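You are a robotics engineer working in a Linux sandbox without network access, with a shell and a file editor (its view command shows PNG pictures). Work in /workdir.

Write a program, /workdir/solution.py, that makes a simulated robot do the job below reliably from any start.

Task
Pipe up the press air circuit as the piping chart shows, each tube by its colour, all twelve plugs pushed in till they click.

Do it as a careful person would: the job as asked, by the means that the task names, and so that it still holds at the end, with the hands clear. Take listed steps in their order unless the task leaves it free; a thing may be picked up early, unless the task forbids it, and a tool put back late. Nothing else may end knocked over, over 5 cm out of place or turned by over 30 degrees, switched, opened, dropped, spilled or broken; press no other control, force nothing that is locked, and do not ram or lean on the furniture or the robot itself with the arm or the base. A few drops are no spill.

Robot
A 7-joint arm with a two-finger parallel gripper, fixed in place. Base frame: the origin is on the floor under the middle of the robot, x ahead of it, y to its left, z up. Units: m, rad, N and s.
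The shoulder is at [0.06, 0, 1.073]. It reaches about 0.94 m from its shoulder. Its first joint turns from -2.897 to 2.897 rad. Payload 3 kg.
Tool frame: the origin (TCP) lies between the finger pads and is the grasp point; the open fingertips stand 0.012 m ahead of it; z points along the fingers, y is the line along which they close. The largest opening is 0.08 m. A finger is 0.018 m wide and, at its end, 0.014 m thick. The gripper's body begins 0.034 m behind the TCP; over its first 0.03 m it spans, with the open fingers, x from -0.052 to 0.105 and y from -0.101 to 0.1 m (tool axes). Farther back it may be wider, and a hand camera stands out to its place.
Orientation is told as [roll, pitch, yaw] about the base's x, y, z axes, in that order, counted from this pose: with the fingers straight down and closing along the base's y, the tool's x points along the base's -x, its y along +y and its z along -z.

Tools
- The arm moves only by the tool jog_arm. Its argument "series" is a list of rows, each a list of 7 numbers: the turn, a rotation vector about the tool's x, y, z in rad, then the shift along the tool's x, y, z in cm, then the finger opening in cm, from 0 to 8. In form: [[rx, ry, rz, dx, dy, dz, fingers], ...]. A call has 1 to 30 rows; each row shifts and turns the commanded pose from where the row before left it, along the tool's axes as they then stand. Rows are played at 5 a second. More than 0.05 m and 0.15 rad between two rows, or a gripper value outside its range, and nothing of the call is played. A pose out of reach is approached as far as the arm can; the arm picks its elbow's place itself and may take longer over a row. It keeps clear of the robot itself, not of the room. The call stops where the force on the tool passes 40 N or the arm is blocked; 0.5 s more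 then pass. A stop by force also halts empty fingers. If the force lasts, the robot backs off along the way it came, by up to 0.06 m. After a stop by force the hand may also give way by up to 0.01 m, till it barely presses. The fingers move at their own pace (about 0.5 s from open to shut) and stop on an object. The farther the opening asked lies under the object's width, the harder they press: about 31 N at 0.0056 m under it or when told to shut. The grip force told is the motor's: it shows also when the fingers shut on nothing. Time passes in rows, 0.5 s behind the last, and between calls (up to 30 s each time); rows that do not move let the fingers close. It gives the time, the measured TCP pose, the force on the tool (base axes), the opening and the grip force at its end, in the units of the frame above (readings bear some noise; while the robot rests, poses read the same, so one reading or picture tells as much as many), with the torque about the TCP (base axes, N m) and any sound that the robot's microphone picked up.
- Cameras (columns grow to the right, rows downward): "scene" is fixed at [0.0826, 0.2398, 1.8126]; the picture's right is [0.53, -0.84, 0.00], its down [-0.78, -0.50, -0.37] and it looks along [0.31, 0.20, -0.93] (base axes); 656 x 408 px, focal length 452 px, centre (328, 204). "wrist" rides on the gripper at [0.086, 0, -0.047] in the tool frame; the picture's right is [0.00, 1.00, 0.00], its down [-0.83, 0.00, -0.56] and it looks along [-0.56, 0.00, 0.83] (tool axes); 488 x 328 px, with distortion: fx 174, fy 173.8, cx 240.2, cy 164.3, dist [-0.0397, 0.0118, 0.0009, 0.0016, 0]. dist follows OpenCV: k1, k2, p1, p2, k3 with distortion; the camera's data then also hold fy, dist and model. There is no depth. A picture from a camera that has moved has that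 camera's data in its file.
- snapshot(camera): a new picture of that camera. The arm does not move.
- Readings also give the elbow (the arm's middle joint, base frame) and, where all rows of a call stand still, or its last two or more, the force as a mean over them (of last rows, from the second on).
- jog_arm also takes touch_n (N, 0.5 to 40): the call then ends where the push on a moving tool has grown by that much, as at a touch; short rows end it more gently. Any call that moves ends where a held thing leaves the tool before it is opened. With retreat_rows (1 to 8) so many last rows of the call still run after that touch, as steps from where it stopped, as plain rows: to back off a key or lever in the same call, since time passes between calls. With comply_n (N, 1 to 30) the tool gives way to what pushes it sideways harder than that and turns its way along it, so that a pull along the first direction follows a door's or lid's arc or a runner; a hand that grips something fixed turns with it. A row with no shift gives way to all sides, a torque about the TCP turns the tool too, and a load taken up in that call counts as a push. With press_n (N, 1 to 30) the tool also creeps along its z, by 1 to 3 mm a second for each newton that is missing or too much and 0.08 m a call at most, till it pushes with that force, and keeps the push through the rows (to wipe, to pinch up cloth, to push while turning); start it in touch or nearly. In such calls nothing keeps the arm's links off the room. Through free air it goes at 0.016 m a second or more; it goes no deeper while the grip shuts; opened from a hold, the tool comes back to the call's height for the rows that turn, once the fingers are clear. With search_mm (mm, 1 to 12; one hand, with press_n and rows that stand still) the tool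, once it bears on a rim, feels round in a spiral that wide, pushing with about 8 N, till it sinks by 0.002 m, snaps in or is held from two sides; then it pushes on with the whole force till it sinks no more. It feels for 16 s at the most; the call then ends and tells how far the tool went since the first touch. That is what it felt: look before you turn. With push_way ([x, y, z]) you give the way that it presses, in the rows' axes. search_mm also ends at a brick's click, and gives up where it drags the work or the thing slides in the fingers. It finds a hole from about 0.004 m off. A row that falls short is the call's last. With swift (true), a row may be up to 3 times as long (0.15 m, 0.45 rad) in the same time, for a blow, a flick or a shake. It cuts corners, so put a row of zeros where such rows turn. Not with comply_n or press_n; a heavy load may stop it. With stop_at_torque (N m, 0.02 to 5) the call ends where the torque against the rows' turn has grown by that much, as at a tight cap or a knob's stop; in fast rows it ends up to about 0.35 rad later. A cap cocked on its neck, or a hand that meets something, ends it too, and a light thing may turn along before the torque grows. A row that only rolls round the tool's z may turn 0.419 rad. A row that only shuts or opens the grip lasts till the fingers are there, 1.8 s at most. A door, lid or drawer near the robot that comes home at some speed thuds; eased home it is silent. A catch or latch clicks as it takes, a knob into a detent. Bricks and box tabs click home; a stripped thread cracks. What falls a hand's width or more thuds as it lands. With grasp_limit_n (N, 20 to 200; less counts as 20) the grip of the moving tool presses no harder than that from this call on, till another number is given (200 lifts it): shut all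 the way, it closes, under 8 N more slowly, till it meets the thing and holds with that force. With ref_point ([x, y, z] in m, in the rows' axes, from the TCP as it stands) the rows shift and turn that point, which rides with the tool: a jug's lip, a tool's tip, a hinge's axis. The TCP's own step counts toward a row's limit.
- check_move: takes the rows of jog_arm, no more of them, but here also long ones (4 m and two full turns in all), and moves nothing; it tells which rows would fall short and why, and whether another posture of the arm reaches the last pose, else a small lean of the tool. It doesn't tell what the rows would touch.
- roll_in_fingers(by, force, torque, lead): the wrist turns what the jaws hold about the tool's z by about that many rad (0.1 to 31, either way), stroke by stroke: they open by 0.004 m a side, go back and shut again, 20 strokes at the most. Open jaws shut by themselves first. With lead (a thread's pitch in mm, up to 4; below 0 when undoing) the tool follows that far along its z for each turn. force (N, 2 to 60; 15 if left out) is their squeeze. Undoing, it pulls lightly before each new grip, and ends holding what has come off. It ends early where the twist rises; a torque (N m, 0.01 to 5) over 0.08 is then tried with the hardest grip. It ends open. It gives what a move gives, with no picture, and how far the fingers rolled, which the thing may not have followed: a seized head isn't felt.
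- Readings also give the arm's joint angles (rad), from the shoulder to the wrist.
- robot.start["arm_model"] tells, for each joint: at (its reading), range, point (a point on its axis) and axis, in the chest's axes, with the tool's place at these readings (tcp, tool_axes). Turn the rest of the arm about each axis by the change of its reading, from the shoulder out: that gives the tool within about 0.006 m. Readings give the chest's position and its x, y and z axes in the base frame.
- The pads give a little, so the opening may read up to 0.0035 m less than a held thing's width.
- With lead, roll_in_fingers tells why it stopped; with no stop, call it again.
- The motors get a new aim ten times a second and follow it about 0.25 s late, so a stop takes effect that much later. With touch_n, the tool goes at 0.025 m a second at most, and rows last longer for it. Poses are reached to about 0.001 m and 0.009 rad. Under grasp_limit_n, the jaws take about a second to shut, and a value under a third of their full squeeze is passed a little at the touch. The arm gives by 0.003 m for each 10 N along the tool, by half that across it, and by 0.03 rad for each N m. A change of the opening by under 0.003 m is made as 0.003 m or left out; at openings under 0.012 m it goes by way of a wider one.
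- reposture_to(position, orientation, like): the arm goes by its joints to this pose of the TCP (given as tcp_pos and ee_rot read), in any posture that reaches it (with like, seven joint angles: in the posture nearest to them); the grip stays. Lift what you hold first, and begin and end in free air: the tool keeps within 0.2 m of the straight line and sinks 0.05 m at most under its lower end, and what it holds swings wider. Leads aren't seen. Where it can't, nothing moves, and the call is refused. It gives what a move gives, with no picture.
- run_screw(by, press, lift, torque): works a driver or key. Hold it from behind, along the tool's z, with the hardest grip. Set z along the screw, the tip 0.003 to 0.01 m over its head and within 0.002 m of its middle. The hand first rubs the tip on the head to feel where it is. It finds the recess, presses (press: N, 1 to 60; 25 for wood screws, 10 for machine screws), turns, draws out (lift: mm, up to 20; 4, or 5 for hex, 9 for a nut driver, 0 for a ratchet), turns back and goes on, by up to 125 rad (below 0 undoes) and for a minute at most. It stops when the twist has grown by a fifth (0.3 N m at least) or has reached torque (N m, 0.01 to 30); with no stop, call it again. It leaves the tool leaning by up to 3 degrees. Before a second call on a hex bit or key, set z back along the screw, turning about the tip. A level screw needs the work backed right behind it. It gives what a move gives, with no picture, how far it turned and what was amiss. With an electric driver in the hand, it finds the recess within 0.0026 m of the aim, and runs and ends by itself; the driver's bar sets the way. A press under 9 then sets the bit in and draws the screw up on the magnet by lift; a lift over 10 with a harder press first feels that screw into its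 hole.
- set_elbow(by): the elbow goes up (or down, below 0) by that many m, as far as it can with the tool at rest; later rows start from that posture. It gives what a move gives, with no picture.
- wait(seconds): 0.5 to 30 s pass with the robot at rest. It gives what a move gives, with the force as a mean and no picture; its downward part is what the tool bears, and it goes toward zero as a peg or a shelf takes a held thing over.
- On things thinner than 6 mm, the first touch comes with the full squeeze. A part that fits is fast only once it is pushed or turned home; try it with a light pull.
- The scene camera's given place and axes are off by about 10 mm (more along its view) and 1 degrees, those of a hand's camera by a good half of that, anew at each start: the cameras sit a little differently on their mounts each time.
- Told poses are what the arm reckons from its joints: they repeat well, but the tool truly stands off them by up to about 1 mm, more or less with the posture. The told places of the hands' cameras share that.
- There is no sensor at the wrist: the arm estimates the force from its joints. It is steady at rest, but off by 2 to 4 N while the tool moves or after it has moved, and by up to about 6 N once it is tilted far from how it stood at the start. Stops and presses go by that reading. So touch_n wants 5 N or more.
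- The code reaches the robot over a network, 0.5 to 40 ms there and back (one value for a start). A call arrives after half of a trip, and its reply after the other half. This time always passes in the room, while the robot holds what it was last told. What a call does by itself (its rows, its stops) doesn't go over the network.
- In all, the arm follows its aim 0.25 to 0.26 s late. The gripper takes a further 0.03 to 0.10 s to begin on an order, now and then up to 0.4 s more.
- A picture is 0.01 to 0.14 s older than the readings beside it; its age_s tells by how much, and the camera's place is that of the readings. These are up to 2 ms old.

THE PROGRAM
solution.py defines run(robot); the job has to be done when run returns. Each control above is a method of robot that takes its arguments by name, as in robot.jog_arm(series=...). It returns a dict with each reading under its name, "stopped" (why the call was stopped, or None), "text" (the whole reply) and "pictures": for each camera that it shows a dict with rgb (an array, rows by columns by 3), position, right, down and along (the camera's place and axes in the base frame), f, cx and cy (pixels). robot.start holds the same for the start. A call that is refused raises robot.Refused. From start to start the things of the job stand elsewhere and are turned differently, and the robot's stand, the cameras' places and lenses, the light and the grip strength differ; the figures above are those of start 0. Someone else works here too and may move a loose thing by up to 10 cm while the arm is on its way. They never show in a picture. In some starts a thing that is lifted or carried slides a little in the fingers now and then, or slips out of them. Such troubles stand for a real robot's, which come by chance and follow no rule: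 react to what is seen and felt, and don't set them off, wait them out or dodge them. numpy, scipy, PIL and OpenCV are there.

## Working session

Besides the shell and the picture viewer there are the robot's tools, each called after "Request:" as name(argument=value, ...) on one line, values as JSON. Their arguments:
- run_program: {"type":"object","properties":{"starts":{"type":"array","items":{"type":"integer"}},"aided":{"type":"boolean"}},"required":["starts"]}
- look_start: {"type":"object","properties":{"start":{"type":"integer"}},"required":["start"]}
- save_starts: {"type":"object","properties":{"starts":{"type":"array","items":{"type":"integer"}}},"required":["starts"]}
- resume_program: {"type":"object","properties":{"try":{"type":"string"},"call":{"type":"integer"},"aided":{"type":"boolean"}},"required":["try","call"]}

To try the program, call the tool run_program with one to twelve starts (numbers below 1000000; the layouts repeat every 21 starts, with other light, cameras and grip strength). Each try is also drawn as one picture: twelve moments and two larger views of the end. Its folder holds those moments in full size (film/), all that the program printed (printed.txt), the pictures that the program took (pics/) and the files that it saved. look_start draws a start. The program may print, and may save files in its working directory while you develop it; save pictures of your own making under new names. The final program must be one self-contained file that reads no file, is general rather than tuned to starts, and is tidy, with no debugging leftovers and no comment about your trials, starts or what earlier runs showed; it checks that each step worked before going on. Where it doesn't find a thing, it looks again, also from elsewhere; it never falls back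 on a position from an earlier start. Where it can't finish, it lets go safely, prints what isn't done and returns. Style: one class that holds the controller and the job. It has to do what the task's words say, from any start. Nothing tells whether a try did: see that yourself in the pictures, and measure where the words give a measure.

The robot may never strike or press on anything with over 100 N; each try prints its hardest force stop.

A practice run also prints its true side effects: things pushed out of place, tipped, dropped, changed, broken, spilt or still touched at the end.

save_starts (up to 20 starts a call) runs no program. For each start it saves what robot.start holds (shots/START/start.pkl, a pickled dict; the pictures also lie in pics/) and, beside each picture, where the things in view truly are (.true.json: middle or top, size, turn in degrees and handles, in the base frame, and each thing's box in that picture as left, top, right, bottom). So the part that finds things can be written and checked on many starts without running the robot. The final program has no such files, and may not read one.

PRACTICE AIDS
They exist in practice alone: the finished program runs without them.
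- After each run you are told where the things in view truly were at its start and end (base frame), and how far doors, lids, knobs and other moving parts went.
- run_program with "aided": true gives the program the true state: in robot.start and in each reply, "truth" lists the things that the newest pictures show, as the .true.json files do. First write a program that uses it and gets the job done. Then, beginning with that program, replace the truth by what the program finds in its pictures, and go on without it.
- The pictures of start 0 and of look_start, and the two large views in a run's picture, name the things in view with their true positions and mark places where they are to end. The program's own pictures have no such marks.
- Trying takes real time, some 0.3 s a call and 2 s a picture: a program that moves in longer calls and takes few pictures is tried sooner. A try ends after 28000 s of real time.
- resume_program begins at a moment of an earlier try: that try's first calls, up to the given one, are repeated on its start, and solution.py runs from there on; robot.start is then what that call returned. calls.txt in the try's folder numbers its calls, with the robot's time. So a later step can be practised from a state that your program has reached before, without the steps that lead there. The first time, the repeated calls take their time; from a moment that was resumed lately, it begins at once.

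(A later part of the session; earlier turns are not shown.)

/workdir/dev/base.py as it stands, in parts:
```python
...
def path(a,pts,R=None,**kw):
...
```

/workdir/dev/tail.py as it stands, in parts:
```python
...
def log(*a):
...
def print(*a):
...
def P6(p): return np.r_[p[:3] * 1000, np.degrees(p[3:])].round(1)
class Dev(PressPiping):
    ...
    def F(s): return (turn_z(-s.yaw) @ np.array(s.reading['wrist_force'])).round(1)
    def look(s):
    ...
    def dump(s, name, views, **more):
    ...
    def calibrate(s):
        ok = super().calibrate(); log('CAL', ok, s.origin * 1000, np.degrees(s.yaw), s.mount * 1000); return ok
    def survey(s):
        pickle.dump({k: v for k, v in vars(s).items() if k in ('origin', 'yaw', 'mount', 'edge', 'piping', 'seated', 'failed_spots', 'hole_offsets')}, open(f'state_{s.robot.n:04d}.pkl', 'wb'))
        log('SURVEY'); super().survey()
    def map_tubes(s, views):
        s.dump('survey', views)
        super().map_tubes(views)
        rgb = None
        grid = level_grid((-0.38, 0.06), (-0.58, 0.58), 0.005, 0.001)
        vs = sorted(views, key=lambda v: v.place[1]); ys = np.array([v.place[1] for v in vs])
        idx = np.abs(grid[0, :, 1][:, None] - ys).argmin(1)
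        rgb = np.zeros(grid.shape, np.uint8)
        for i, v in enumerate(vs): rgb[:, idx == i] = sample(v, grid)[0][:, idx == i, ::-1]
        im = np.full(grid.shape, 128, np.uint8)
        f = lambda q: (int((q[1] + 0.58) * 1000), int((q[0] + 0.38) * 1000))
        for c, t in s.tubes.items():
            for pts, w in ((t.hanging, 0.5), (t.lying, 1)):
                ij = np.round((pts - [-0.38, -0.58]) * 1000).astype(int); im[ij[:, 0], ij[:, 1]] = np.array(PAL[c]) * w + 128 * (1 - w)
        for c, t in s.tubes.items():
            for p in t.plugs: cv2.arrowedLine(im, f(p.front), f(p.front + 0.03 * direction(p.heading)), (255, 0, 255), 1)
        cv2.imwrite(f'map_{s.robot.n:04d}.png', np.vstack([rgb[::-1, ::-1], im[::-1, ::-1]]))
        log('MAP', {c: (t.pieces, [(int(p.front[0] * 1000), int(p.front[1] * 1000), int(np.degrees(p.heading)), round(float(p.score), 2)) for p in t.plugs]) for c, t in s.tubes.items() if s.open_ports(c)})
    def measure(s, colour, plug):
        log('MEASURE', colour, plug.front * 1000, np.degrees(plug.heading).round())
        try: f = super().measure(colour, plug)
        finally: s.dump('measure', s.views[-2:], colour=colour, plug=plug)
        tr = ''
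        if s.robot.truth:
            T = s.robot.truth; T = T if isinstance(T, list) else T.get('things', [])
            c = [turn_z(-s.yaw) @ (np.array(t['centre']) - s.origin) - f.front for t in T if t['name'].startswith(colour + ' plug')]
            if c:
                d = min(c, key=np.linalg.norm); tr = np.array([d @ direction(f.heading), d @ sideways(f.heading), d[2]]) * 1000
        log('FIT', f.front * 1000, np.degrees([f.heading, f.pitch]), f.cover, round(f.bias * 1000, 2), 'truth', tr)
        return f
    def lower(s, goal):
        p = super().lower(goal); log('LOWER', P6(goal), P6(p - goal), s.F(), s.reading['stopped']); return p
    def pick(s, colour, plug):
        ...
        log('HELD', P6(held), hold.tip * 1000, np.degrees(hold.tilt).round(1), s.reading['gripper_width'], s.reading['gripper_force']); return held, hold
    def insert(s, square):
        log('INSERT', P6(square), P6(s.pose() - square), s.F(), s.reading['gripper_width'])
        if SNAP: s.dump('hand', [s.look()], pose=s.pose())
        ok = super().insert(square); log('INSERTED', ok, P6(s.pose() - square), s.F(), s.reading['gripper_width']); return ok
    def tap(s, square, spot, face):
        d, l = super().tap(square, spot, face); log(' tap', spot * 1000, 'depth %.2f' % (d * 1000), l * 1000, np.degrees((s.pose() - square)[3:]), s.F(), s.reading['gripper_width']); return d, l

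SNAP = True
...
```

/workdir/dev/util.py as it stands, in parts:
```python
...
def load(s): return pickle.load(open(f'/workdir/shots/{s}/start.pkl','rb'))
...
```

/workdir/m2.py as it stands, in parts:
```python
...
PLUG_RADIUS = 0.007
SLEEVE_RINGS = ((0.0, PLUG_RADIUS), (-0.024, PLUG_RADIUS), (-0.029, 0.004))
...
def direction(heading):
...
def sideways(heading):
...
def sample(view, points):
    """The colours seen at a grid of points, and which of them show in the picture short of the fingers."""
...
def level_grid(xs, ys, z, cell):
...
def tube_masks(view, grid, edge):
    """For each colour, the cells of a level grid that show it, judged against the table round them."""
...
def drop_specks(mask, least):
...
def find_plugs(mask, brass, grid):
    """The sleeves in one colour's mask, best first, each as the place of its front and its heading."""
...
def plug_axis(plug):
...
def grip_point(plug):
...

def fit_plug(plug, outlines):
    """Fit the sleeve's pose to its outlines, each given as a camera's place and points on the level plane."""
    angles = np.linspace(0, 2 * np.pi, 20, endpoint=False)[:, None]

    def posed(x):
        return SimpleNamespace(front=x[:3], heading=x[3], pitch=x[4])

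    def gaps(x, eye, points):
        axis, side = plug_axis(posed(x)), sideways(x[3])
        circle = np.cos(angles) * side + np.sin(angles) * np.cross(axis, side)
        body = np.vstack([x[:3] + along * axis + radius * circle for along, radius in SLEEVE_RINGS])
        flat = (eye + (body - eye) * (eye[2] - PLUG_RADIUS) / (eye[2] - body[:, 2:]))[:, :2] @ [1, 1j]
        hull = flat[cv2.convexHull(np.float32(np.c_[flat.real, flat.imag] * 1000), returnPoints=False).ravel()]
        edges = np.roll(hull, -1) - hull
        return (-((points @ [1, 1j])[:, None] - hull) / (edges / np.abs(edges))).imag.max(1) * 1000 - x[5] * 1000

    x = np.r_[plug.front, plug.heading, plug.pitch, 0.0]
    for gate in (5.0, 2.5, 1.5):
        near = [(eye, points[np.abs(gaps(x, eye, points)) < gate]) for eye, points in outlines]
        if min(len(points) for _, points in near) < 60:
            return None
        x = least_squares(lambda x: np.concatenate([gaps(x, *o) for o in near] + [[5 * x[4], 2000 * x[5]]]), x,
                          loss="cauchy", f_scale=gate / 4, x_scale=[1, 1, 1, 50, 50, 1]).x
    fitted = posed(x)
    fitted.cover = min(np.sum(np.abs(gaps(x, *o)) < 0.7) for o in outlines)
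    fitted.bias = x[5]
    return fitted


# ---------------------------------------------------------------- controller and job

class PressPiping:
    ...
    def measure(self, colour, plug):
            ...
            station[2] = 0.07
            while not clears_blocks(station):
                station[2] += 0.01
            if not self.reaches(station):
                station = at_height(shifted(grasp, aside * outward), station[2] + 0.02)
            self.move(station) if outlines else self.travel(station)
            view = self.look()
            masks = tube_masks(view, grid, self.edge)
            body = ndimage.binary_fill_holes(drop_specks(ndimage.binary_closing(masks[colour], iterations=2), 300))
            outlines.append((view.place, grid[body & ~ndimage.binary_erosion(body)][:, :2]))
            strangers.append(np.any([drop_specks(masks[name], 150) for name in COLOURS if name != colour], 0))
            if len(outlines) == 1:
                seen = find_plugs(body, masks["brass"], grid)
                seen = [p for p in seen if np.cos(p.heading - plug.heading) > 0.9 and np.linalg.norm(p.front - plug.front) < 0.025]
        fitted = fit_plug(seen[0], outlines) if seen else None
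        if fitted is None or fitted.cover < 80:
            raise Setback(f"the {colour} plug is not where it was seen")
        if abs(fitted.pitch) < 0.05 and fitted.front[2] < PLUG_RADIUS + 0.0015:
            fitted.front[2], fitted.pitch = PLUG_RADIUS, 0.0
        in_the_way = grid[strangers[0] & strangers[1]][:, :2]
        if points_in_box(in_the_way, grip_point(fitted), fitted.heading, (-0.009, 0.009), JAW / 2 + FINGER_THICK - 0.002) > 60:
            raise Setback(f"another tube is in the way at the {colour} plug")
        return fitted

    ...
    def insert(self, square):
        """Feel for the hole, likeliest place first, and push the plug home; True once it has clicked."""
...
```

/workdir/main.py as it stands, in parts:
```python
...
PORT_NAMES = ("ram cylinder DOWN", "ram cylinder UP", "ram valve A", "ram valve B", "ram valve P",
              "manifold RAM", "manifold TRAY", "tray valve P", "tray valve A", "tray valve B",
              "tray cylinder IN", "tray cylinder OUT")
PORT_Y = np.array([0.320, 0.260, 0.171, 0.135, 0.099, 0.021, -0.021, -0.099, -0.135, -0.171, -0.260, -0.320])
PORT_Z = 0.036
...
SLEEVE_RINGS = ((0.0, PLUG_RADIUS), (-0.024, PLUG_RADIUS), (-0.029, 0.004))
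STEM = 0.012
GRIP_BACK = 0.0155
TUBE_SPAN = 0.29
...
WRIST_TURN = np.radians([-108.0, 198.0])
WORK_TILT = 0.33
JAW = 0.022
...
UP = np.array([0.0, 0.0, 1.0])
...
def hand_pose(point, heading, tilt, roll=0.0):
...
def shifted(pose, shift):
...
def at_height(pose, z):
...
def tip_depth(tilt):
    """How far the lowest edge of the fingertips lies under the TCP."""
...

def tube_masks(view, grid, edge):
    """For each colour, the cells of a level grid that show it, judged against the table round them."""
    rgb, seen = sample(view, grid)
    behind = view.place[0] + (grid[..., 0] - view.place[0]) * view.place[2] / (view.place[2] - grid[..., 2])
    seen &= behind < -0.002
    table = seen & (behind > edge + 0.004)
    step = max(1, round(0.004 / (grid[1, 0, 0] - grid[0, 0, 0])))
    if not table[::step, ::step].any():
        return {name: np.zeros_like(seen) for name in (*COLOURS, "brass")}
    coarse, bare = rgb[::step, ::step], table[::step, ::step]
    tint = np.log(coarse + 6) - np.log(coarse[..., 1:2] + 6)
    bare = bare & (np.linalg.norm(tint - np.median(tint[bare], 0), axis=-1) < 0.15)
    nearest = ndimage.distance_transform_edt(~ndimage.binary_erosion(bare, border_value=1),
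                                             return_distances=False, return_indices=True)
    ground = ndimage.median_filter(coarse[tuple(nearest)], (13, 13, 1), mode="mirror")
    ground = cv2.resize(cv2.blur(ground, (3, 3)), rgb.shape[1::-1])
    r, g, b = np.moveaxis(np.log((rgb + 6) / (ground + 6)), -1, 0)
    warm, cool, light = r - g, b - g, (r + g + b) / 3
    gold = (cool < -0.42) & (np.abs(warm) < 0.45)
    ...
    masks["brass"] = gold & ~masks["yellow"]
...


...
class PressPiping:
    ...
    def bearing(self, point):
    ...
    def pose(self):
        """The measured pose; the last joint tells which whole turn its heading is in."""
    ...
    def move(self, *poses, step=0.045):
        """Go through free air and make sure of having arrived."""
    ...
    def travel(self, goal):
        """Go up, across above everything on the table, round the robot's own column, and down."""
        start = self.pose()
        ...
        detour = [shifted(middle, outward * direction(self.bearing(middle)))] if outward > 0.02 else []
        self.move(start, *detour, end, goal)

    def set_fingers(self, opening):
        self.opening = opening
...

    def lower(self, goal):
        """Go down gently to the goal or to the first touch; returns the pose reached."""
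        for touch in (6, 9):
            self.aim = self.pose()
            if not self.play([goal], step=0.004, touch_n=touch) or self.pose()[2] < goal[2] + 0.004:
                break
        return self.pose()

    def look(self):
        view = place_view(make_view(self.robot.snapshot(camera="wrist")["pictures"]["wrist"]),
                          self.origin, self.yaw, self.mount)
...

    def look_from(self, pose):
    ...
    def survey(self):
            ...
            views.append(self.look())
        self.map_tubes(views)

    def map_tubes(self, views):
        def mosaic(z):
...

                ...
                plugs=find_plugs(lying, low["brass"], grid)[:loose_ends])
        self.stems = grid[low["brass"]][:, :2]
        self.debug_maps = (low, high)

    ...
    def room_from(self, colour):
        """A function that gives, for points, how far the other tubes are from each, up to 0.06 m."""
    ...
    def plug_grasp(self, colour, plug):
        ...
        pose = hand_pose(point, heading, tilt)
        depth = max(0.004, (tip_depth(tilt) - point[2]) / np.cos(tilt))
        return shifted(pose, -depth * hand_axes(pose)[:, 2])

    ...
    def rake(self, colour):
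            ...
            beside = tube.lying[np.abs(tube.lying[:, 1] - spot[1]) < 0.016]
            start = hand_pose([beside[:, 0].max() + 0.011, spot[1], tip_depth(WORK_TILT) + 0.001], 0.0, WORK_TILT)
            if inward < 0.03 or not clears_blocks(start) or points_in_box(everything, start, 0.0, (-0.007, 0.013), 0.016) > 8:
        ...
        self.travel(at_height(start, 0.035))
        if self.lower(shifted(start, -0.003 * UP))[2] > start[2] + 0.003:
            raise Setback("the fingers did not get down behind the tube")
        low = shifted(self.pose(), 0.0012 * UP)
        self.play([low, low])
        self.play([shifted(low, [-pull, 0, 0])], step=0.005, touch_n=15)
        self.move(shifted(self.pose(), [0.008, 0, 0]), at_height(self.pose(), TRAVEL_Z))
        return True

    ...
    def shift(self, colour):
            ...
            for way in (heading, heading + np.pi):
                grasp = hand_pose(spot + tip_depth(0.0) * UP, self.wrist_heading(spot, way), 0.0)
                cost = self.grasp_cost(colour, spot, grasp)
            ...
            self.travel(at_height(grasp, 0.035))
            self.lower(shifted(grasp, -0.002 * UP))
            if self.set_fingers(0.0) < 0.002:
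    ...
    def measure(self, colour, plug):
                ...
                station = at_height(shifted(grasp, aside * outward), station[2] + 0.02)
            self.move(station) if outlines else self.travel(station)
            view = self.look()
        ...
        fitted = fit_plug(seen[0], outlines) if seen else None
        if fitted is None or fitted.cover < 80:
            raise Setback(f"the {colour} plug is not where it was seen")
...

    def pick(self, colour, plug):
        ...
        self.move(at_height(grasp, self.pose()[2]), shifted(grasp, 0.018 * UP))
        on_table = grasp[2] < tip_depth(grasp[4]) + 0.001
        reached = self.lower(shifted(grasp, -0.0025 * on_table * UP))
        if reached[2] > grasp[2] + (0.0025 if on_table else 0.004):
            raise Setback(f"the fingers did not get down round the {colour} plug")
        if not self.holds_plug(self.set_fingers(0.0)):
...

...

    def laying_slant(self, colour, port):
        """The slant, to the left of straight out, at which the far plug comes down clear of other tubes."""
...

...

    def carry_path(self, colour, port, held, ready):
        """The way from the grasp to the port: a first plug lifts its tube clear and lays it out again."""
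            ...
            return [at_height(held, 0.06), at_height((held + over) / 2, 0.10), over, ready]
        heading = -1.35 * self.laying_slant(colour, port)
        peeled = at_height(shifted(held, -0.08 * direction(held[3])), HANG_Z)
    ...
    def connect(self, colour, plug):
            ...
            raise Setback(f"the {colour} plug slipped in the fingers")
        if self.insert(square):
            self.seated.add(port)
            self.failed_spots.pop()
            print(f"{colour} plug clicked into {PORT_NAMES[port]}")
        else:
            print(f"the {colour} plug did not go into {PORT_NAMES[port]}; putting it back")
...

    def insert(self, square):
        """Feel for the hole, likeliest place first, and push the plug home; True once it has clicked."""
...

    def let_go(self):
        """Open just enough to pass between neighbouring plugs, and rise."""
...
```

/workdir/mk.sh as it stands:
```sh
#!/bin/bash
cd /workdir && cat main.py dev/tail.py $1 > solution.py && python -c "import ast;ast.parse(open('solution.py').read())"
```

View /workdir/v/a.png

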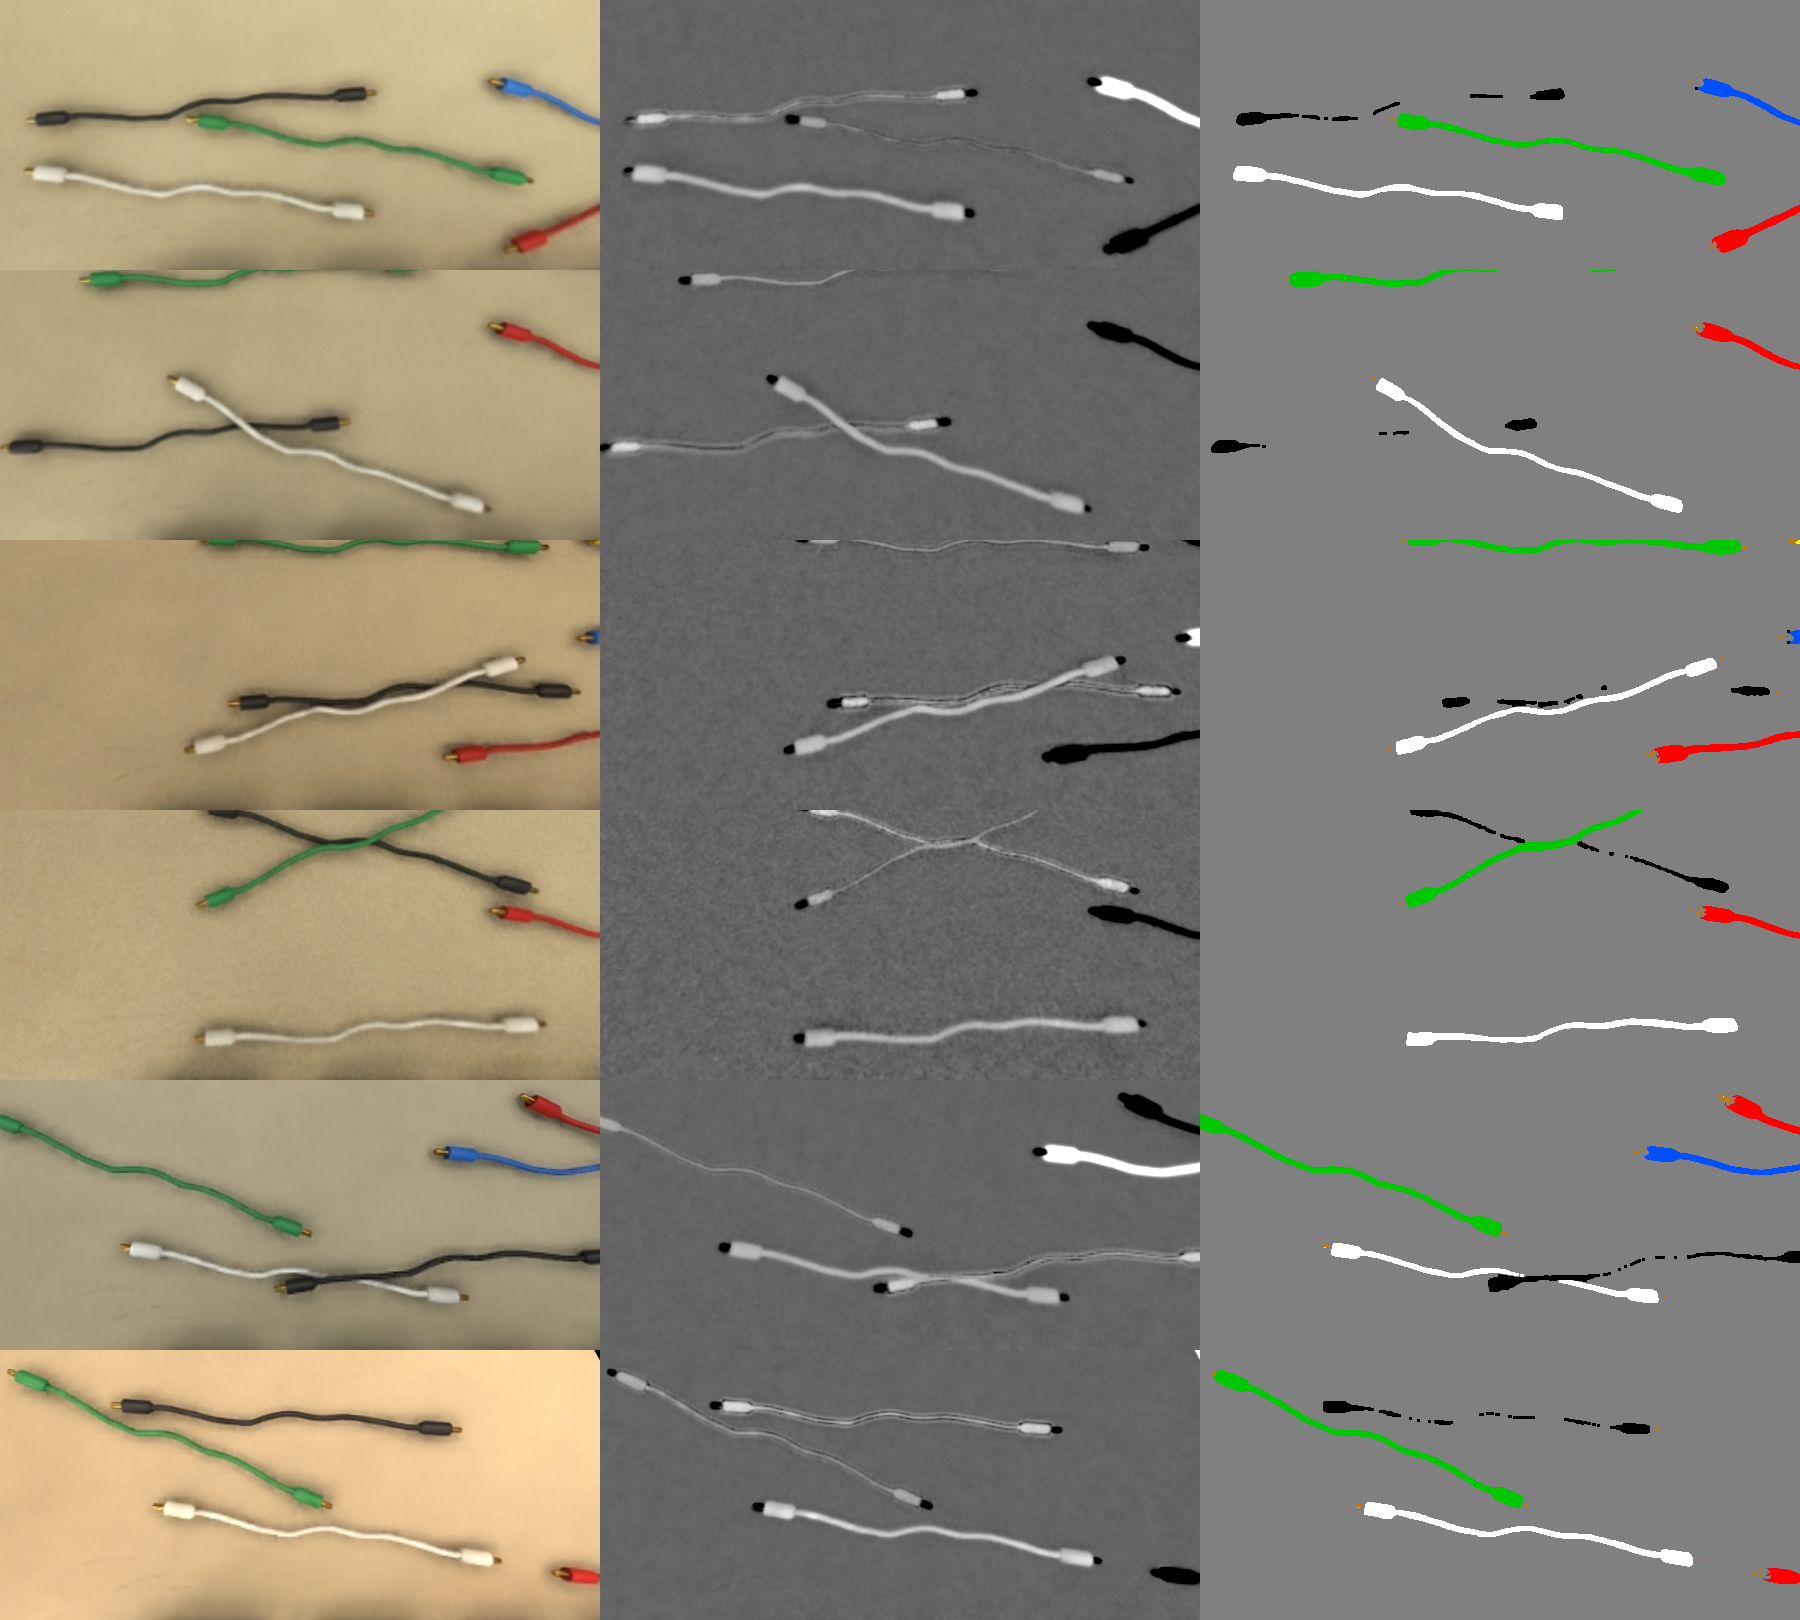

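```bash
cd /workdir && rm m2.py t2.py && python - <<'E'
s=open('main.py').read()
old=s[s.index("def fit_plug"):s.index("# ---------------------------------------------------------------- controller and job")]
new='''def sharp_edges(view, grid, mask):
    """The points of a fine level grid, on or beside a mask, at which the picture has a sharp edge."""
    rgb = sample(view, grid)[0]
    even = np.clip(cv2.GaussianBlur(rgb, (0, 0), 1.0) * 170 / np.percentile(rgb[..., 1], 75), 0, 255)
    edges = cv2.Canny(even.astype(np.uint8), 50, 80, L2gradient=True) > 0
    return grid[edges & (ndimage.distance_transform_edt(~mask) < 12)][:, :2]


def fit_plug(plug, outlines):
    """Fit the sleeve to edge points on the level plane, given with their camera's place for each view.

    The plug is taken to lie flat unless it fits clearly better with its front or its rear raised.
    """
    angles = np.linspace(0, 2 * np.pi, 20, endpoint=False)[:, None]

    def posed(x):
        front, rear = x[3:] if len(x) > 3 else (0.0, 0.0)
        return SimpleNamespace(front=np.r_[x[:2], PLUG_RADIUS + front], heading=x[2],
                               pitch=np.arctan2(front - rear, -SLEEVE_RINGS[1][0]))

    def gaps(x, eye, points):
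        guess = posed(x)
        axis, side = plug_axis(guess), sideways(guess.heading)
        circle = np.cos(angles) * side + np.sin(angles) * np.cross(axis, side)
        body = np.vstack([guess.front + along * axis + radius * circle for along, radius in SLEEVE_RINGS])
        flat = (eye + (body - eye) * (eye[2] - PLUG_RADIUS) / (eye[2] - body[:, 2:]))[:, :2] @ [1, 1j]
        hull = flat[cv2.convexHull(np.float32(np.c_[flat.real, flat.imag] * 1000), returnPoints=False).ravel()]
        edges = np.roll(hull, -1) - hull
        return (-((points @ [1, 1j])[:, None] - hull) / (edges / np.abs(edges))).imag.max(1) * 1000

    def fit(x):
        x = np.array(x, float)
        for gate in (4.0, 2.0, 1.2):
            near = [(eye, points[np.abs(gaps(x, eye, points)) < gate]) for eye, points in outlines]
            if min(len(points) for _, points in near) < 30:
                break
            x = least_squares(lambda x: np.concatenate([gaps(x, *seen) for seen in near]), x, loss="cauchy",
                              f_scale=gate / 4, x_scale=[1, 1, 50, 1, 1][:len(x)],
                              bounds=([-9, -9, -99, 0, 0][:len(x)], np.inf)).x
        fitted = posed(x)
        fitted.cover = sum(np.exp(-(gaps(x, *seen) / 0.6) ** 2).sum() for seen in outlines)
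        return fitted

    flat = fit([*plug.front[:2], plug.heading])
    eye = outlines[0][0]
    raised = max((fit([*(plug.front + (eye - plug.front) * front / eye[2])[:2], plug.heading, front, rear])
                  for front, rear in ((0.0005, 0.002), (0.006, 0.006), (0.006, 0.001), (0.001, 0.006), (0.014, 0.014))),
                 key=lambda fitted: fitted.cover)
    flat.alt = raised
    return raised if raised.cover > 1.15 * flat.cover else flat


'''
s=s.replace(old,new)
s=s.replace('''            body = ndimage.binary_fill_holes(drop_specks(ndimage.binary_closing(masks[colour], iterations=2), 300))
            outlines.append((view.place, grid[body & ~ndimage.binary_erosion(body)][:, :2]))
''','''            body = ndimage.binary_fill_holes(drop_specks(ndimage.binary_closing(masks[colour], iterations=2), 300))
            outlines.append((view.place, sharp_edges(view, grid, body)))
''')
s=s.replace('''        if abs(fitted.pitch) < 0.05 and fitted.front[2] < PLUG_RADIUS + 0.0015:
            fitted.front[2], fitted.pitch = PLUG_RADIUS, 0.0
''','')
open('main.py','w').write(s)
E
cat > dev/meas.py <<'E'
import sys,pickle,time,re,os; sys.path.insert(0,'/workdir')
from main import *
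np.set_printoptions(suppress=True,precision=1,linewidth=200)
tiles=[]
for f in sys.argv[1:]:
    d=pickle.load(open(f,'rb')); plug=d['plug']; colour=d['colour']; point=grip_point(plug)
    grid=level_grid(point[0]+np.array([-0.07,0.07]),point[1]+np.array([-0.07,0.07]),PLUG_RADIUS,0.0004)
    col=[];outl=[];t0=time.time()
    for v in d['views']:
        v.rgb=v.rgb.astype(np.float32)
        m=tube_masks(v,grid,-0.325); im=np.clip(sample(v,grid)[0]*1.2,0,255)[...,::-1].astype(np.uint8).copy()
        body=ndimage.binary_fill_holes(drop_specks(ndimage.binary_closing(m[colour],iterations=2),300))
        e=sharp_edges(v,grid,body); outl.append((v.place,e)); ij=np.round((e-grid[0,0,:2])/0.0004).astype(int); im[ij[:,0],ij[:,1]]=(255,0,255)
        if len(outl)==1: seen=[p for p in find_plugs(body,m['brass'],grid) if np.cos(p.heading - plug.heading) > 0.9 and np.linalg.norm(p.front - plug.front) < 0.025]
        col.append(im)
    r=fit_plug(seen[0] if seen else plug,outl); a=getattr(r,'alt',r)
    tr=''
    if d.get('truth') is not None and len(d['truth']):
        q=min(d['truth']-r.front,key=np.linalg.norm); tr=np.array([q@direction(r.heading),q@sideways(r.heading),q[2]])*1000
    print(f[-22:],colour,len(seen),r.front*1000,np.degrees([r.heading,r.pitch]),int(r.cover),'alt',round(a.front[2]*1000,1),np.degrees(a.pitch).round(1),int(a.cover),tr,round(time.time()-t0,1))
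    for im,(eye,_) in zip(col,outl):
        ang=np.linspace(0,2*np.pi,20)[:,None]; ax=plug_axis(r); sd=sideways(r.heading); c=np.cos(ang)*sd+np.sin(ang)*np.cross(ax,sd)
        b=np.vstack([r.front+al*ax+ra*c for al,ra in SLEEVE_RINGS]); fl=(eye+(b-eye)*(eye[2]-PLUG_RADIUS)/(eye[2]-b[:,2:]))[:,:2]
        h=cv2.convexHull(np.int32(np.round((fl-grid[0,0,:2])[:,::-1]/0.0004*16))); cv2.polylines(im,[h],True,(255,255,0),1,shift=4)
    tiles.append(np.vstack([cv2.resize(im[100:-100,100:-100][::-1,::-1],None,fx=1.4,fy=1.4) for im in col]))
while len(tiles)%min(9,len(tiles)): tiles.append(np.zeros_like(tiles[0]))
cv2.imwrite('/workdir/v/a.png',np.vstack([np.hstack(tiles[i:i+9]) for i in range(0,min(len(tiles),27),9)]))
E
cd runs/010_start1; python ../../dev/meas.py measure_0*.pkl
```

```text
measure_0033.pkl red 1 [-123.  307.    7.] [72.2  0. ] 310 alt 7.0 0.0 310  0.5
measure_0063.pkl red 1 [-291.3  294.3    7.3] [144.2  -3.9] 427 alt 7.3 -3.9 427  0.5
measure_0094.pkl yellow 1 [-156.5  473.5    7.9] [75.8 -1. ] 365 alt 7.9 -1.0 365  0.6
measure_0123.pkl yellow 1 [-278.7  273.8    7. ] [137.6   0. ] 416 alt 7.2 0.2 418  0.6
measure_0151.pkl blue 1 [-317.6  389.     7. ] [98.  0.] 329 alt 7.2 -0.0 336  0.5
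measure_0183.pkl blue 1 [-279.3  160.3    7. ] [135.6   0. ] 267 alt 7.0 -0.0 267  0.6
measure_0215.pkl white 1 [-167.4 -321.6    7. ] [240.6   0. ] 461 alt 7.1 -0.3 464  0.5
measure_0245.pkl white 1 [-275.6   45.2    7. ] [136.1   0. ] 479 alt 7.0 0.0 479  0.6
measure_0281.pkl white 1 [-265.6   36.7    7. ] [128.9   0. ] 482 alt 7.1 -0.5 492  0.5
measure_0312.pkl black 1 [-104.  -485.7    7. ] [271.7   0. ] 257 alt 7.0 -0.0 257  0.5
measure_0349.pkl black 1 [-104.1 -474.1    7. ] [271.5   0. ] 300 alt 7.0 0.0 300  0.4
measure_0399.pkl black 1 [-159.  -462.3    7. ] [260.3   0. ] 282 alt 7.3 -0.2 295  0.5
measure_0437.pkl green 1 [-269.6 -406.1    7. ] [273.4   0. ] 263 alt 7.1 -0.5 270  0.5
measure_0476.pkl green 1 [-284.6  -72.9    7. ] [91.9  0. ] 232 alt 7.0 0.0 232  0.5
measure_0504.pkl green 1 [-276.2 -177.7    7. ] [136.5   0. ] 338 alt 7.0 0.0 338  0.6
measure_0532.pkl black 1 [-157.3 -451.1    7. ] [256.3   0. ] 234 alt 7.0 0.0 234  0.5
measure_0589.pkl black 1 [-151.3 -439.7    7. ] [259.7   0. ] 258 alt 7.3 -0.1 267  0.6
measure_0627.pkl black 1 [-143.6 -429.     7. ] [256.5  -5.7] 286 alt 7.0 -5.7 286  0.5
measure_0678.pkl black 1 [-310.6 -186.7    7. ] [159.3   0. ] 323 alt 7.0 -1.2 333  0.5
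```

View /workdir/v/a.png

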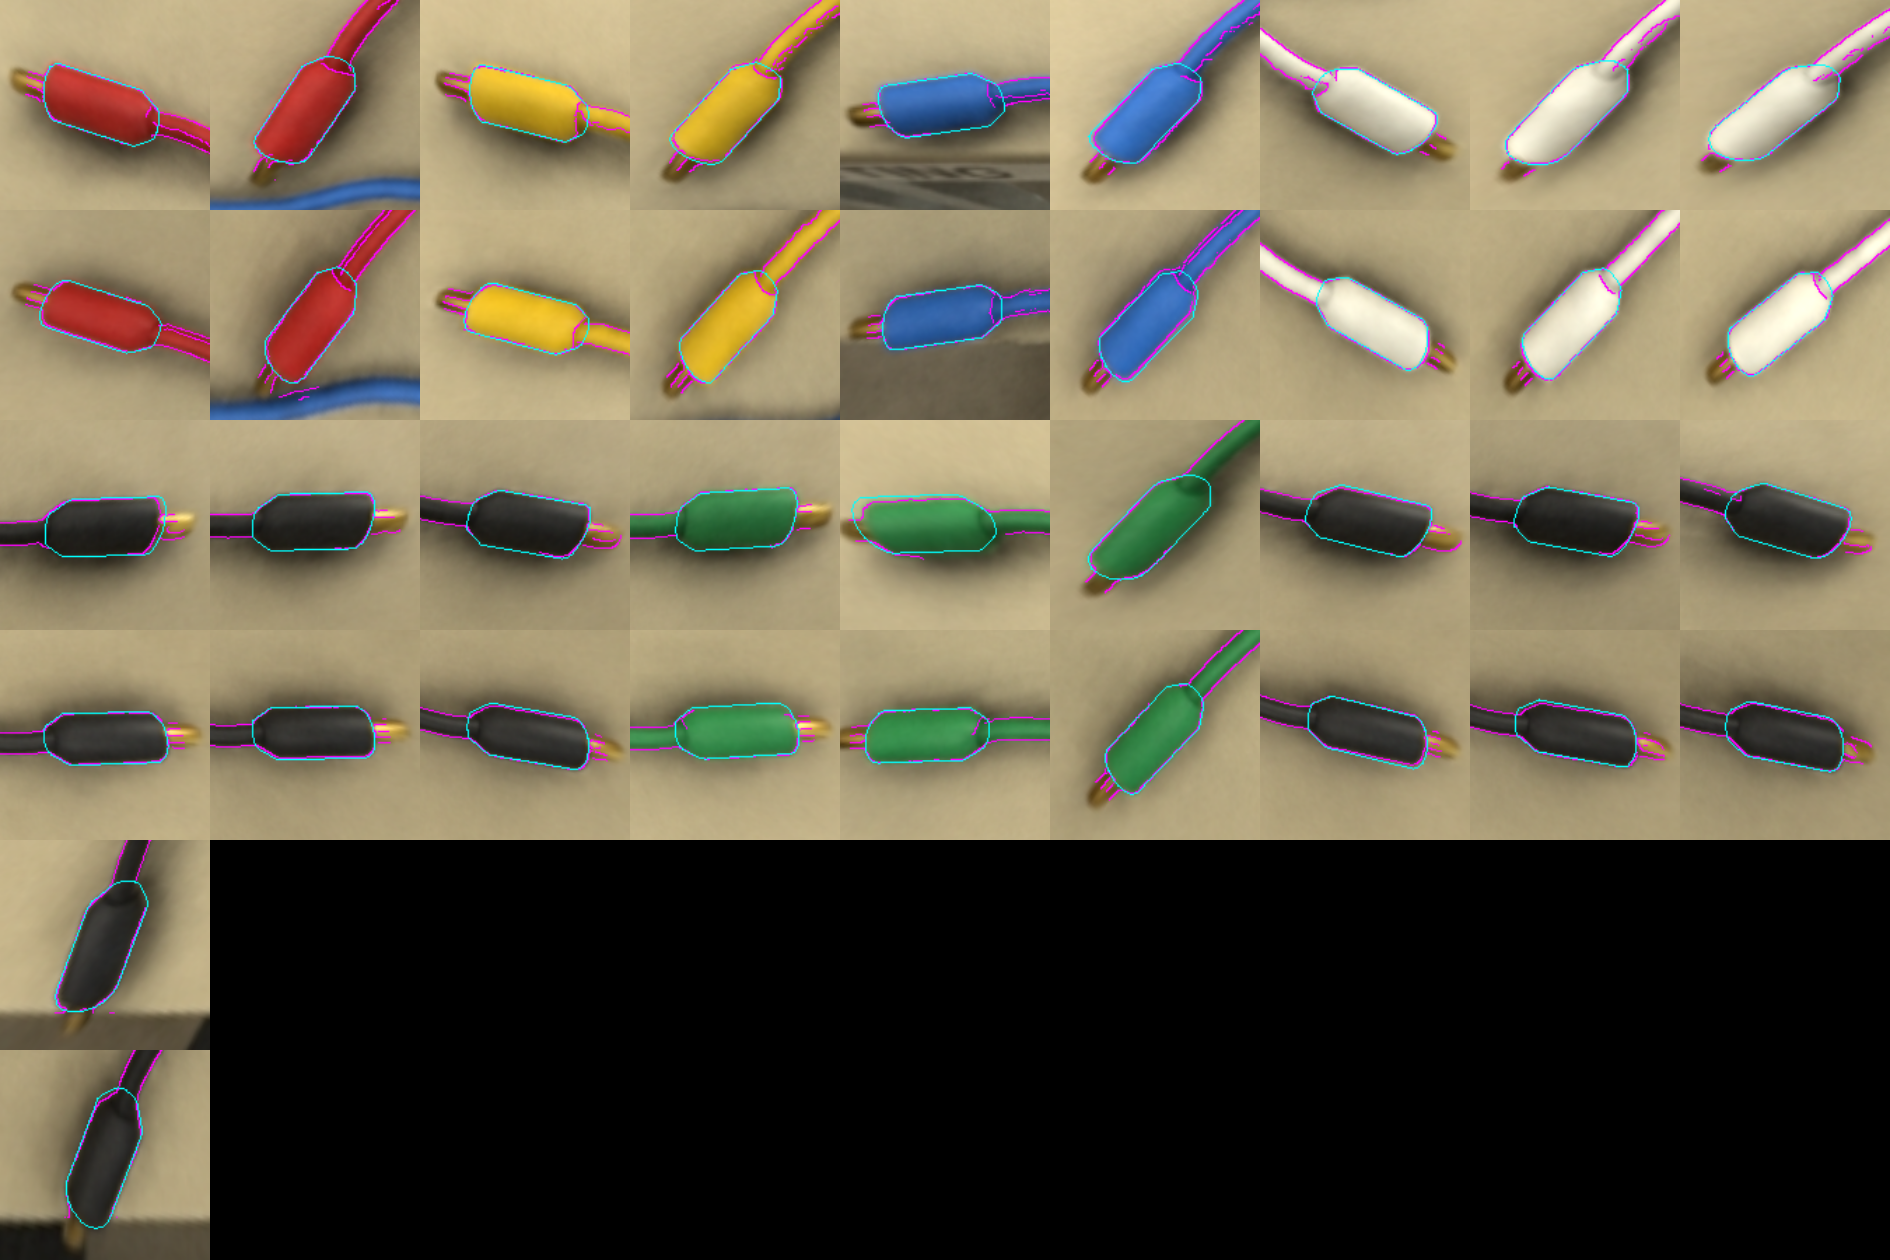

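```bash
cd /workdir/runs/010_start1 && ls pics | grep png | head -14 | tr '\n' ' '; python - <<'E'
import cv2,glob,numpy as np
f=sorted(glob.glob('pics/*wrist.png'))[:12]
im=[cv2.imread(x) for x in f]
cv2.imwrite('/workdir/v/a.png',np.vstack([np.hstack(im[i:i+4]) for i in (0,4,8)]))
E
```

```text
000_scene.png 000_wrist.png 002_wrist.png 003_wrist.png 006_wrist.png 008_wrist.png 011_wrist.png 013_wrist.png 015_wrist.png 018_wrist.png 020_wrist.png 022_wrist.png 025_wrist.png 027_wrist.png 
```

View /workdir/v/a.png

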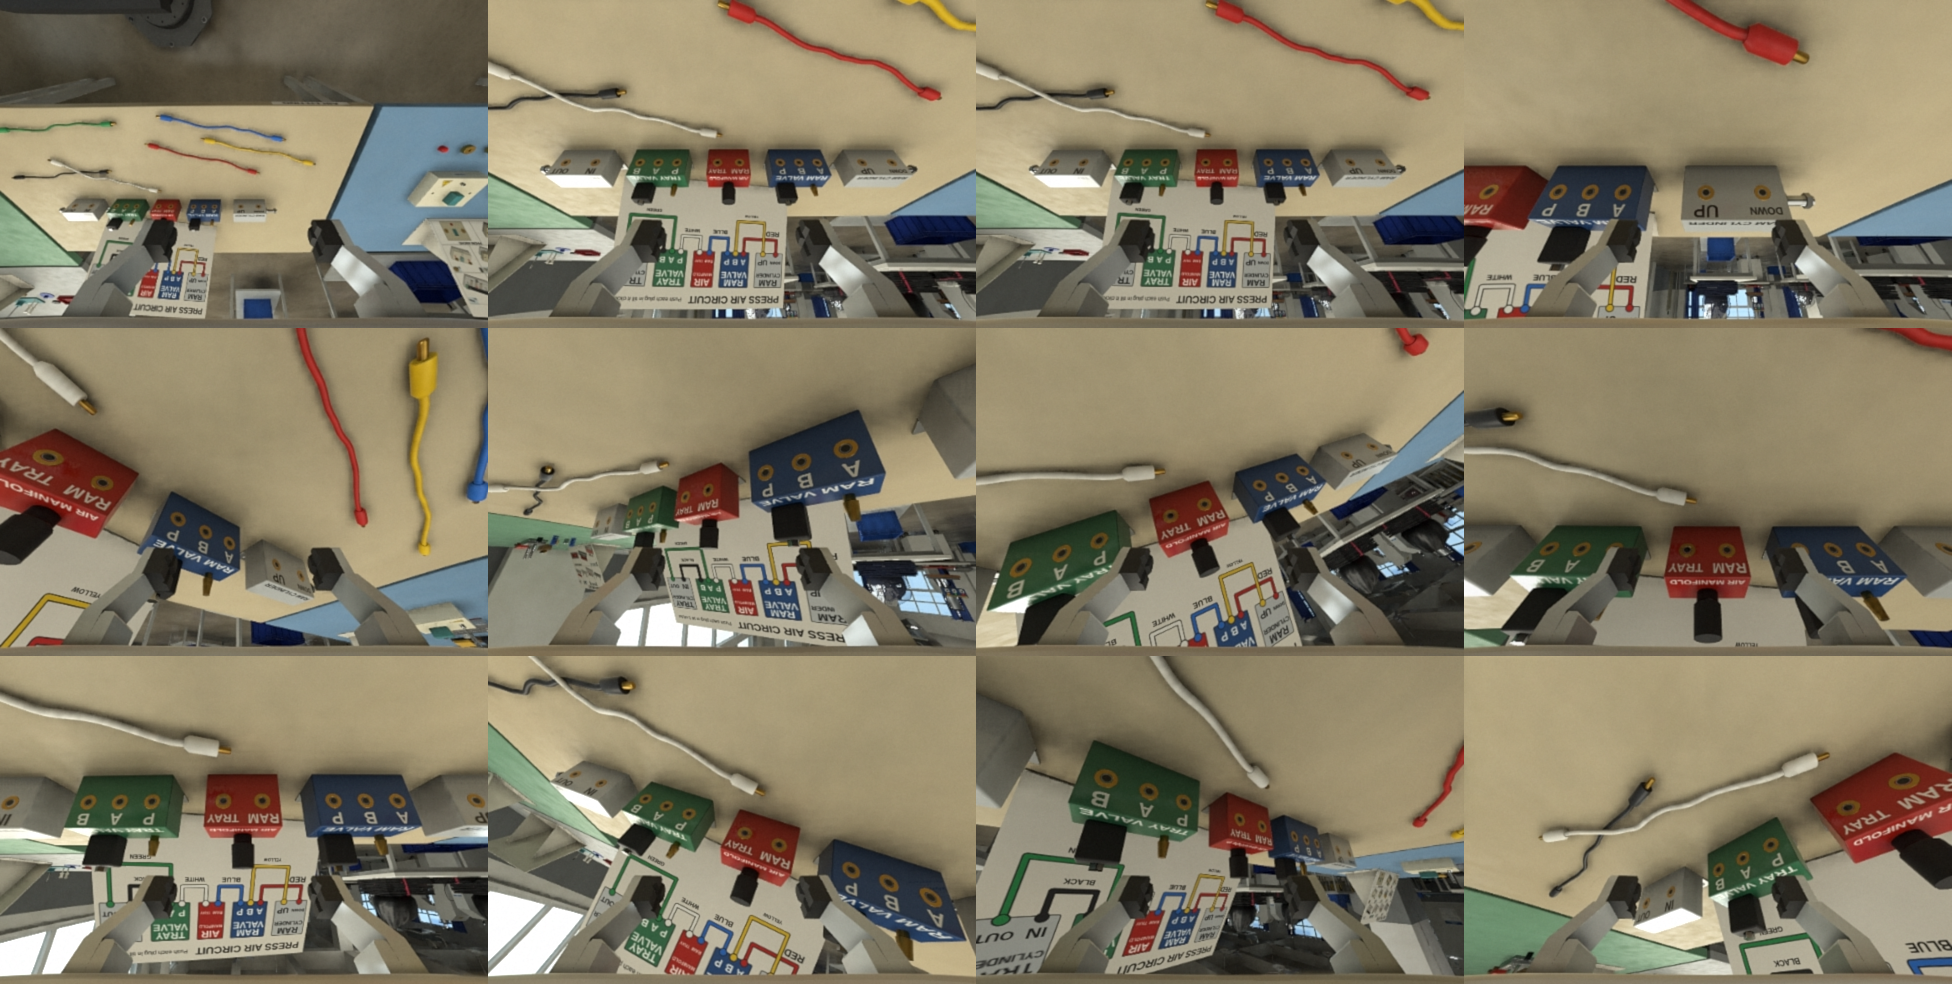

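```bash
cd /workdir && python - <<'E'
s=open('main.py').read()
def sub(a,b,new):
    global s
    i=s.index(a); j=s.index(b,i); s=s[:i]+new+s[j:]
def rep(a,b):
    global s
    assert a in s,a
    s=s.replace(a,b)
rep("    flat.alt = raised\n","")
rep("STEM = 0.012\n","STEM = 0.0122\n")
sub("    def lower(self, goal):","    def look(self):",'''    def lower(self, goal):
        """Go down ever more slowly to the goal or to the first touch; returns the pose reached."""
        self.aim = self.pose()
        gap = self.aim[2] - goal[2]
        rows = [at_height(goal, goal[2] + height) for height in np.r_[np.arange(gap, 0.003, -0.0025), 0.002, 0.001, 0.0]]
        if self.play(rows, touch_n=7) and self.pose()[2] > goal[2] + 0.003:
            self.play([goal], step=0.001, touch_n=7)
        return self.pose()

''')
rep("    def set_fingers(self, opening):",'''    def push_felt(self):
        return -self.reading["wrist_force"] @ direction(self.yaw)

    def set_fingers(self, opening):''')
rep('-self.reading["wrist_force"] @ direction(self.yaw)','-np.dot(self.reading["wrist_force"], direction(self.yaw))')
rep("        self.move(start, *detour, end, goal)","        self.move(start, *detour, end, goal, goal)")
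rep("self.move(station) if outlines else self.travel(station)","self.move(station, station) if outlines else self.travel(station)")
rep("fitted.cover < 80","fitted.cover < 120")
rep('''        on_table = grasp[2] < tip_depth(grasp[4]) + 0.001
        reached = self.lower(shifted(grasp, -0.0025 * on_table * UP))
        if reached[2] > grasp[2] + (0.0025 if on_table else 0.004):
''','''        if self.lower(grasp)[2] > grasp[2] + 0.0025:
''')
rep('''        depth = max(0.004, (tip_depth(tilt) - point[2]) / np.cos(tilt))
''','''        depth = max(0.004, (tip_depth(tilt) + 0.0002 - point[2]) / np.cos(tilt))
''')
rep("self.lower(shifted(start, -0.003 * UP))[2] > start[2] + 0.003","self.lower(start)[2] > start[2] + 0.0025")
rep('''        low = shifted(self.pose(), 0.0012 * UP)
        self.play([low, low])
        self.play([shifted(low, [-pull, 0, 0])], step=0.005, touch_n=15)
''','''        self.play([shifted(start, [-pull, 0, 0])], step=0.005, touch_n=15)
''')
rep("tip_depth(WORK_TILT) + 0.001], 0.0","tip_depth(WORK_TILT) + 0.0012], 0.0")
rep("self.lower(shifted(grasp, -0.002 * UP))","self.lower(grasp)")
rep("spot + tip_depth(0.0) * UP","spot + (tip_depth(0.0) + 0.0003) * UP")
sub("    def laying_slant(","    def carry_path(",'''    def laying_heading(self, colour, port):
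        """The hand's heading on the way down that lays the far plug clear of other tubes and of the edge."""
        room, mouth = self.room_from(colour), np.array([-0.03, PORT_Y[port], 0.0])

        def cost(heading):
            gaps = room(mouth - np.linspace(0.4, 1, 7)[:, None] * TUBE_SPAN * direction(0.6 * heading))
            return (-gaps[-1] - 0.5 * gaps[-2] - 0.3 * gaps.mean() + 0.012 * abs(heading + 1.0)
                    + (heading - self.bearing(mouth) < WRIST_TURN[0]))

        return min(np.radians(np.arange(-44, -87, -6)), key=cost)

''')
rep("heading = -1.35 * self.laying_slant(colour, port)","heading = self.laying_heading(colour, port)")
sub("    def insert(self, square):","    def let_go(self):",'''    def find_hole(self, square):
        """Feel for the hole, likeliest place first; returns the face's depth and the spot, or None."""
        cell, play = 0.00025, 0.0009
        spots = level_grid((-0.005, 0.0051), (-0.007, 0.0061), 0.0, cell)[..., :2]
        expected = np.median(self.hole_offsets + [np.array([0.0, -0.0007])] * 2, 0)
        belief = (1 + np.sum(((spots - expected) / [0.0006, 0.0011]) ** 2, -1) / 4) ** -3
        self.aim = self.pose()
        wanted = expected + [0.003, 0.002]
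        face, landed = self.tap(square, wanted, -0.002)
        drift = landed - wanted
        for _ in range(24):
            if self.clicked:
                return face, landed
            wanted = spots[np.unravel_index(ndimage.gaussian_filter(belief, 0.6 * play / cell).argmax(), belief.shape)]
            depth, landed = self.tap(square, wanted - drift, face)
            if depth > face + 0.0028:
                self.hole_offsets.append(landed)
                return face, landed
            drift += 0.7 * (landed - wanted)
            face = min(face, depth) + 0.3 * max(depth - face, 0.0)
            belief *= 1 - 0.95 / (1 + (np.linalg.norm(spots - landed, axis=-1) / play) ** 6)
        return None

    def push(self, line):
        """Push ever harder toward a pose, keeping to its line and circling so that the plug doesn't jam."""
        circle = 0.002 * np.array([[0, 0, -1], [0, -1, 0], [0, 0, 1], [0, 1, 0], [0, 0, -1], [0, 0, 1]])
        for _ in range(20):
            if self.clicked or self.pose()[0] > line[0] or self.push_felt() > 30:
                break
            aside = np.clip(self.aim - line + 0.7 * (line - self.pose()), -0.003, 0.003)[1:3]
            centre = np.r_[self.aim[0] + 0.0014, line[1:3] + aside, line[3:]]
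            if self.play([shifted(centre, shift) for shift in circle if self.push_felt() > 18] + [centre]):
                break
        self.play([np.r_[min(self.aim[0], self.pose()[0] + 0.001), self.pose()[1:3], self.aim[3:]]])

    def press_from_behind(self, port):
        """Shut the fingers on the tube and push on the sleeve's shoulder, where they cannot slip."""
        for rise in (0.0008, 0.002, -0.0005):
            behind = hand_pose([-0.050, PORT_Y[port], PORT_Z + rise], 0.0, 0.15)
            self.set_fingers(JAW)
            self.aim = self.pose()
            self.play([behind, behind], step=0.01)
            if self.set_fingers(0.0) > 0.002:
                self.push(shifted(behind, [0.015, 0, 0]))
            if self.clicked:
                break

    def insert(self, port, square):
        """Bring the held plug into its port; False if it is still in the hand and outside."""
        self.clicked = False
        found = self.find_hole(square)
        if found is None:
            return False
        face, (y, z) = found
        usual = np.clip(z, -0.002, 0.0005)
        self.push(shifted(square, [face + STEM + 0.004, y, z - usual + 0.0005]))
        if not self.clicked:
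            self.press_from_behind(port)
        return True

''')
rep('''        if self.insert(square):
            self.seated.add(port)
            self.failed_spots.pop()
            print(f"{colour} plug clicked into {PORT_NAMES[port]}")
''','''        if self.insert(port, square):
            self.seated.add(port)
            self.failed_spots.pop()
            print(f"{colour} plug {'clicked into' if self.clicked else 'gave no click in'} {PORT_NAMES[port]}")
''')
rep('''        self.map_tubes(views)

''','''        self.edge = find_edge(views[1])
        self.map_tubes(views)

''')
rep("def tube_masks(",'''def find_edge(view):
    """How far before the blocks the table's top ends."""
    grid = level_grid((-0.42, -0.2), (-0.25, 0.25), 0.0, 0.001)
    brightness = ndimage.gaussian_filter1d(sample(view, grid)[0].sum(-1), 1.5, axis=0, order=1)
    return grid[np.median(brightness, axis=1).argmax(), 0, 0]


def tube_masks(''')
rep("behind > edge + 0.004","behind > edge + 0.003")
rep("        self.stems = grid[low[\"brass\"]][:, :2]\n","")
open('main.py','w').write(s)

s=open('dev/tail.py').read()
sub("    def insert(s, square):","    def tap(",'''    def insert(s, port, square):
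        log('INSERT', P6(square), P6(s.pose() - square), s.F(), s.reading['gripper_width'])
        if SNAP: s.dump('hand', [s.look()], pose=s.pose(), colour=s.piping[port])
        ok = super().insert(port, square); log('INSERTED', ok, s.clicked); return ok
    def push(s, line):
        s.trace = []; s.line = line
        super().push(line); log(' PUSH', s.clicked, s.reading['gripper_force'], ' '.join(s.trace)); s.trace = None
    def play(s, poses, step=0.045, **o):
        r = super().play(poses, step, **o)
        if getattr(s, 'trace', None) is not None:
            d = (s.pose() - s.line) * 1000; s.trace.append('(%.1f %.1f %.1f|%.0f)' % (d[0], d[1], d[2], s.push_felt()))
        return r
    def laying_heading(s, colour, port):
        h = super().laying_heading(colour, port); log('LAY', colour, PORT_Y[port], np.degrees(h)); return h
''')
rep("np.degrees([f.heading, f.pitch]), f.cover, round(f.bias * 1000, 2)","np.degrees([f.heading, f.pitch]), int(f.cover)")
rep("s.mount * 1000); return ok","""s.mount * 1000)
        if ok and SNAP: s.dump('chart', [s.look_from(np.array(p)) for p in ([-0.06, -0.1, 0.22, 0, 0.6, 0], [-0.01, -0.06, 0.27, 0, 0.9, 0], [-0.01, 0.06, 0.27, 0, 0.9, 0])])
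        return ok""")
rep("s.F(), s.reading['stopped']); return p","s.F(), (s.reading['stopped'] or '')[:60]); return p")
rep("log('MAP',","log('MAP', round(s.edge, 3),")
open('dev/tail.py','w').write(s)
E
./mk.sh
```

```text
(no output)
```

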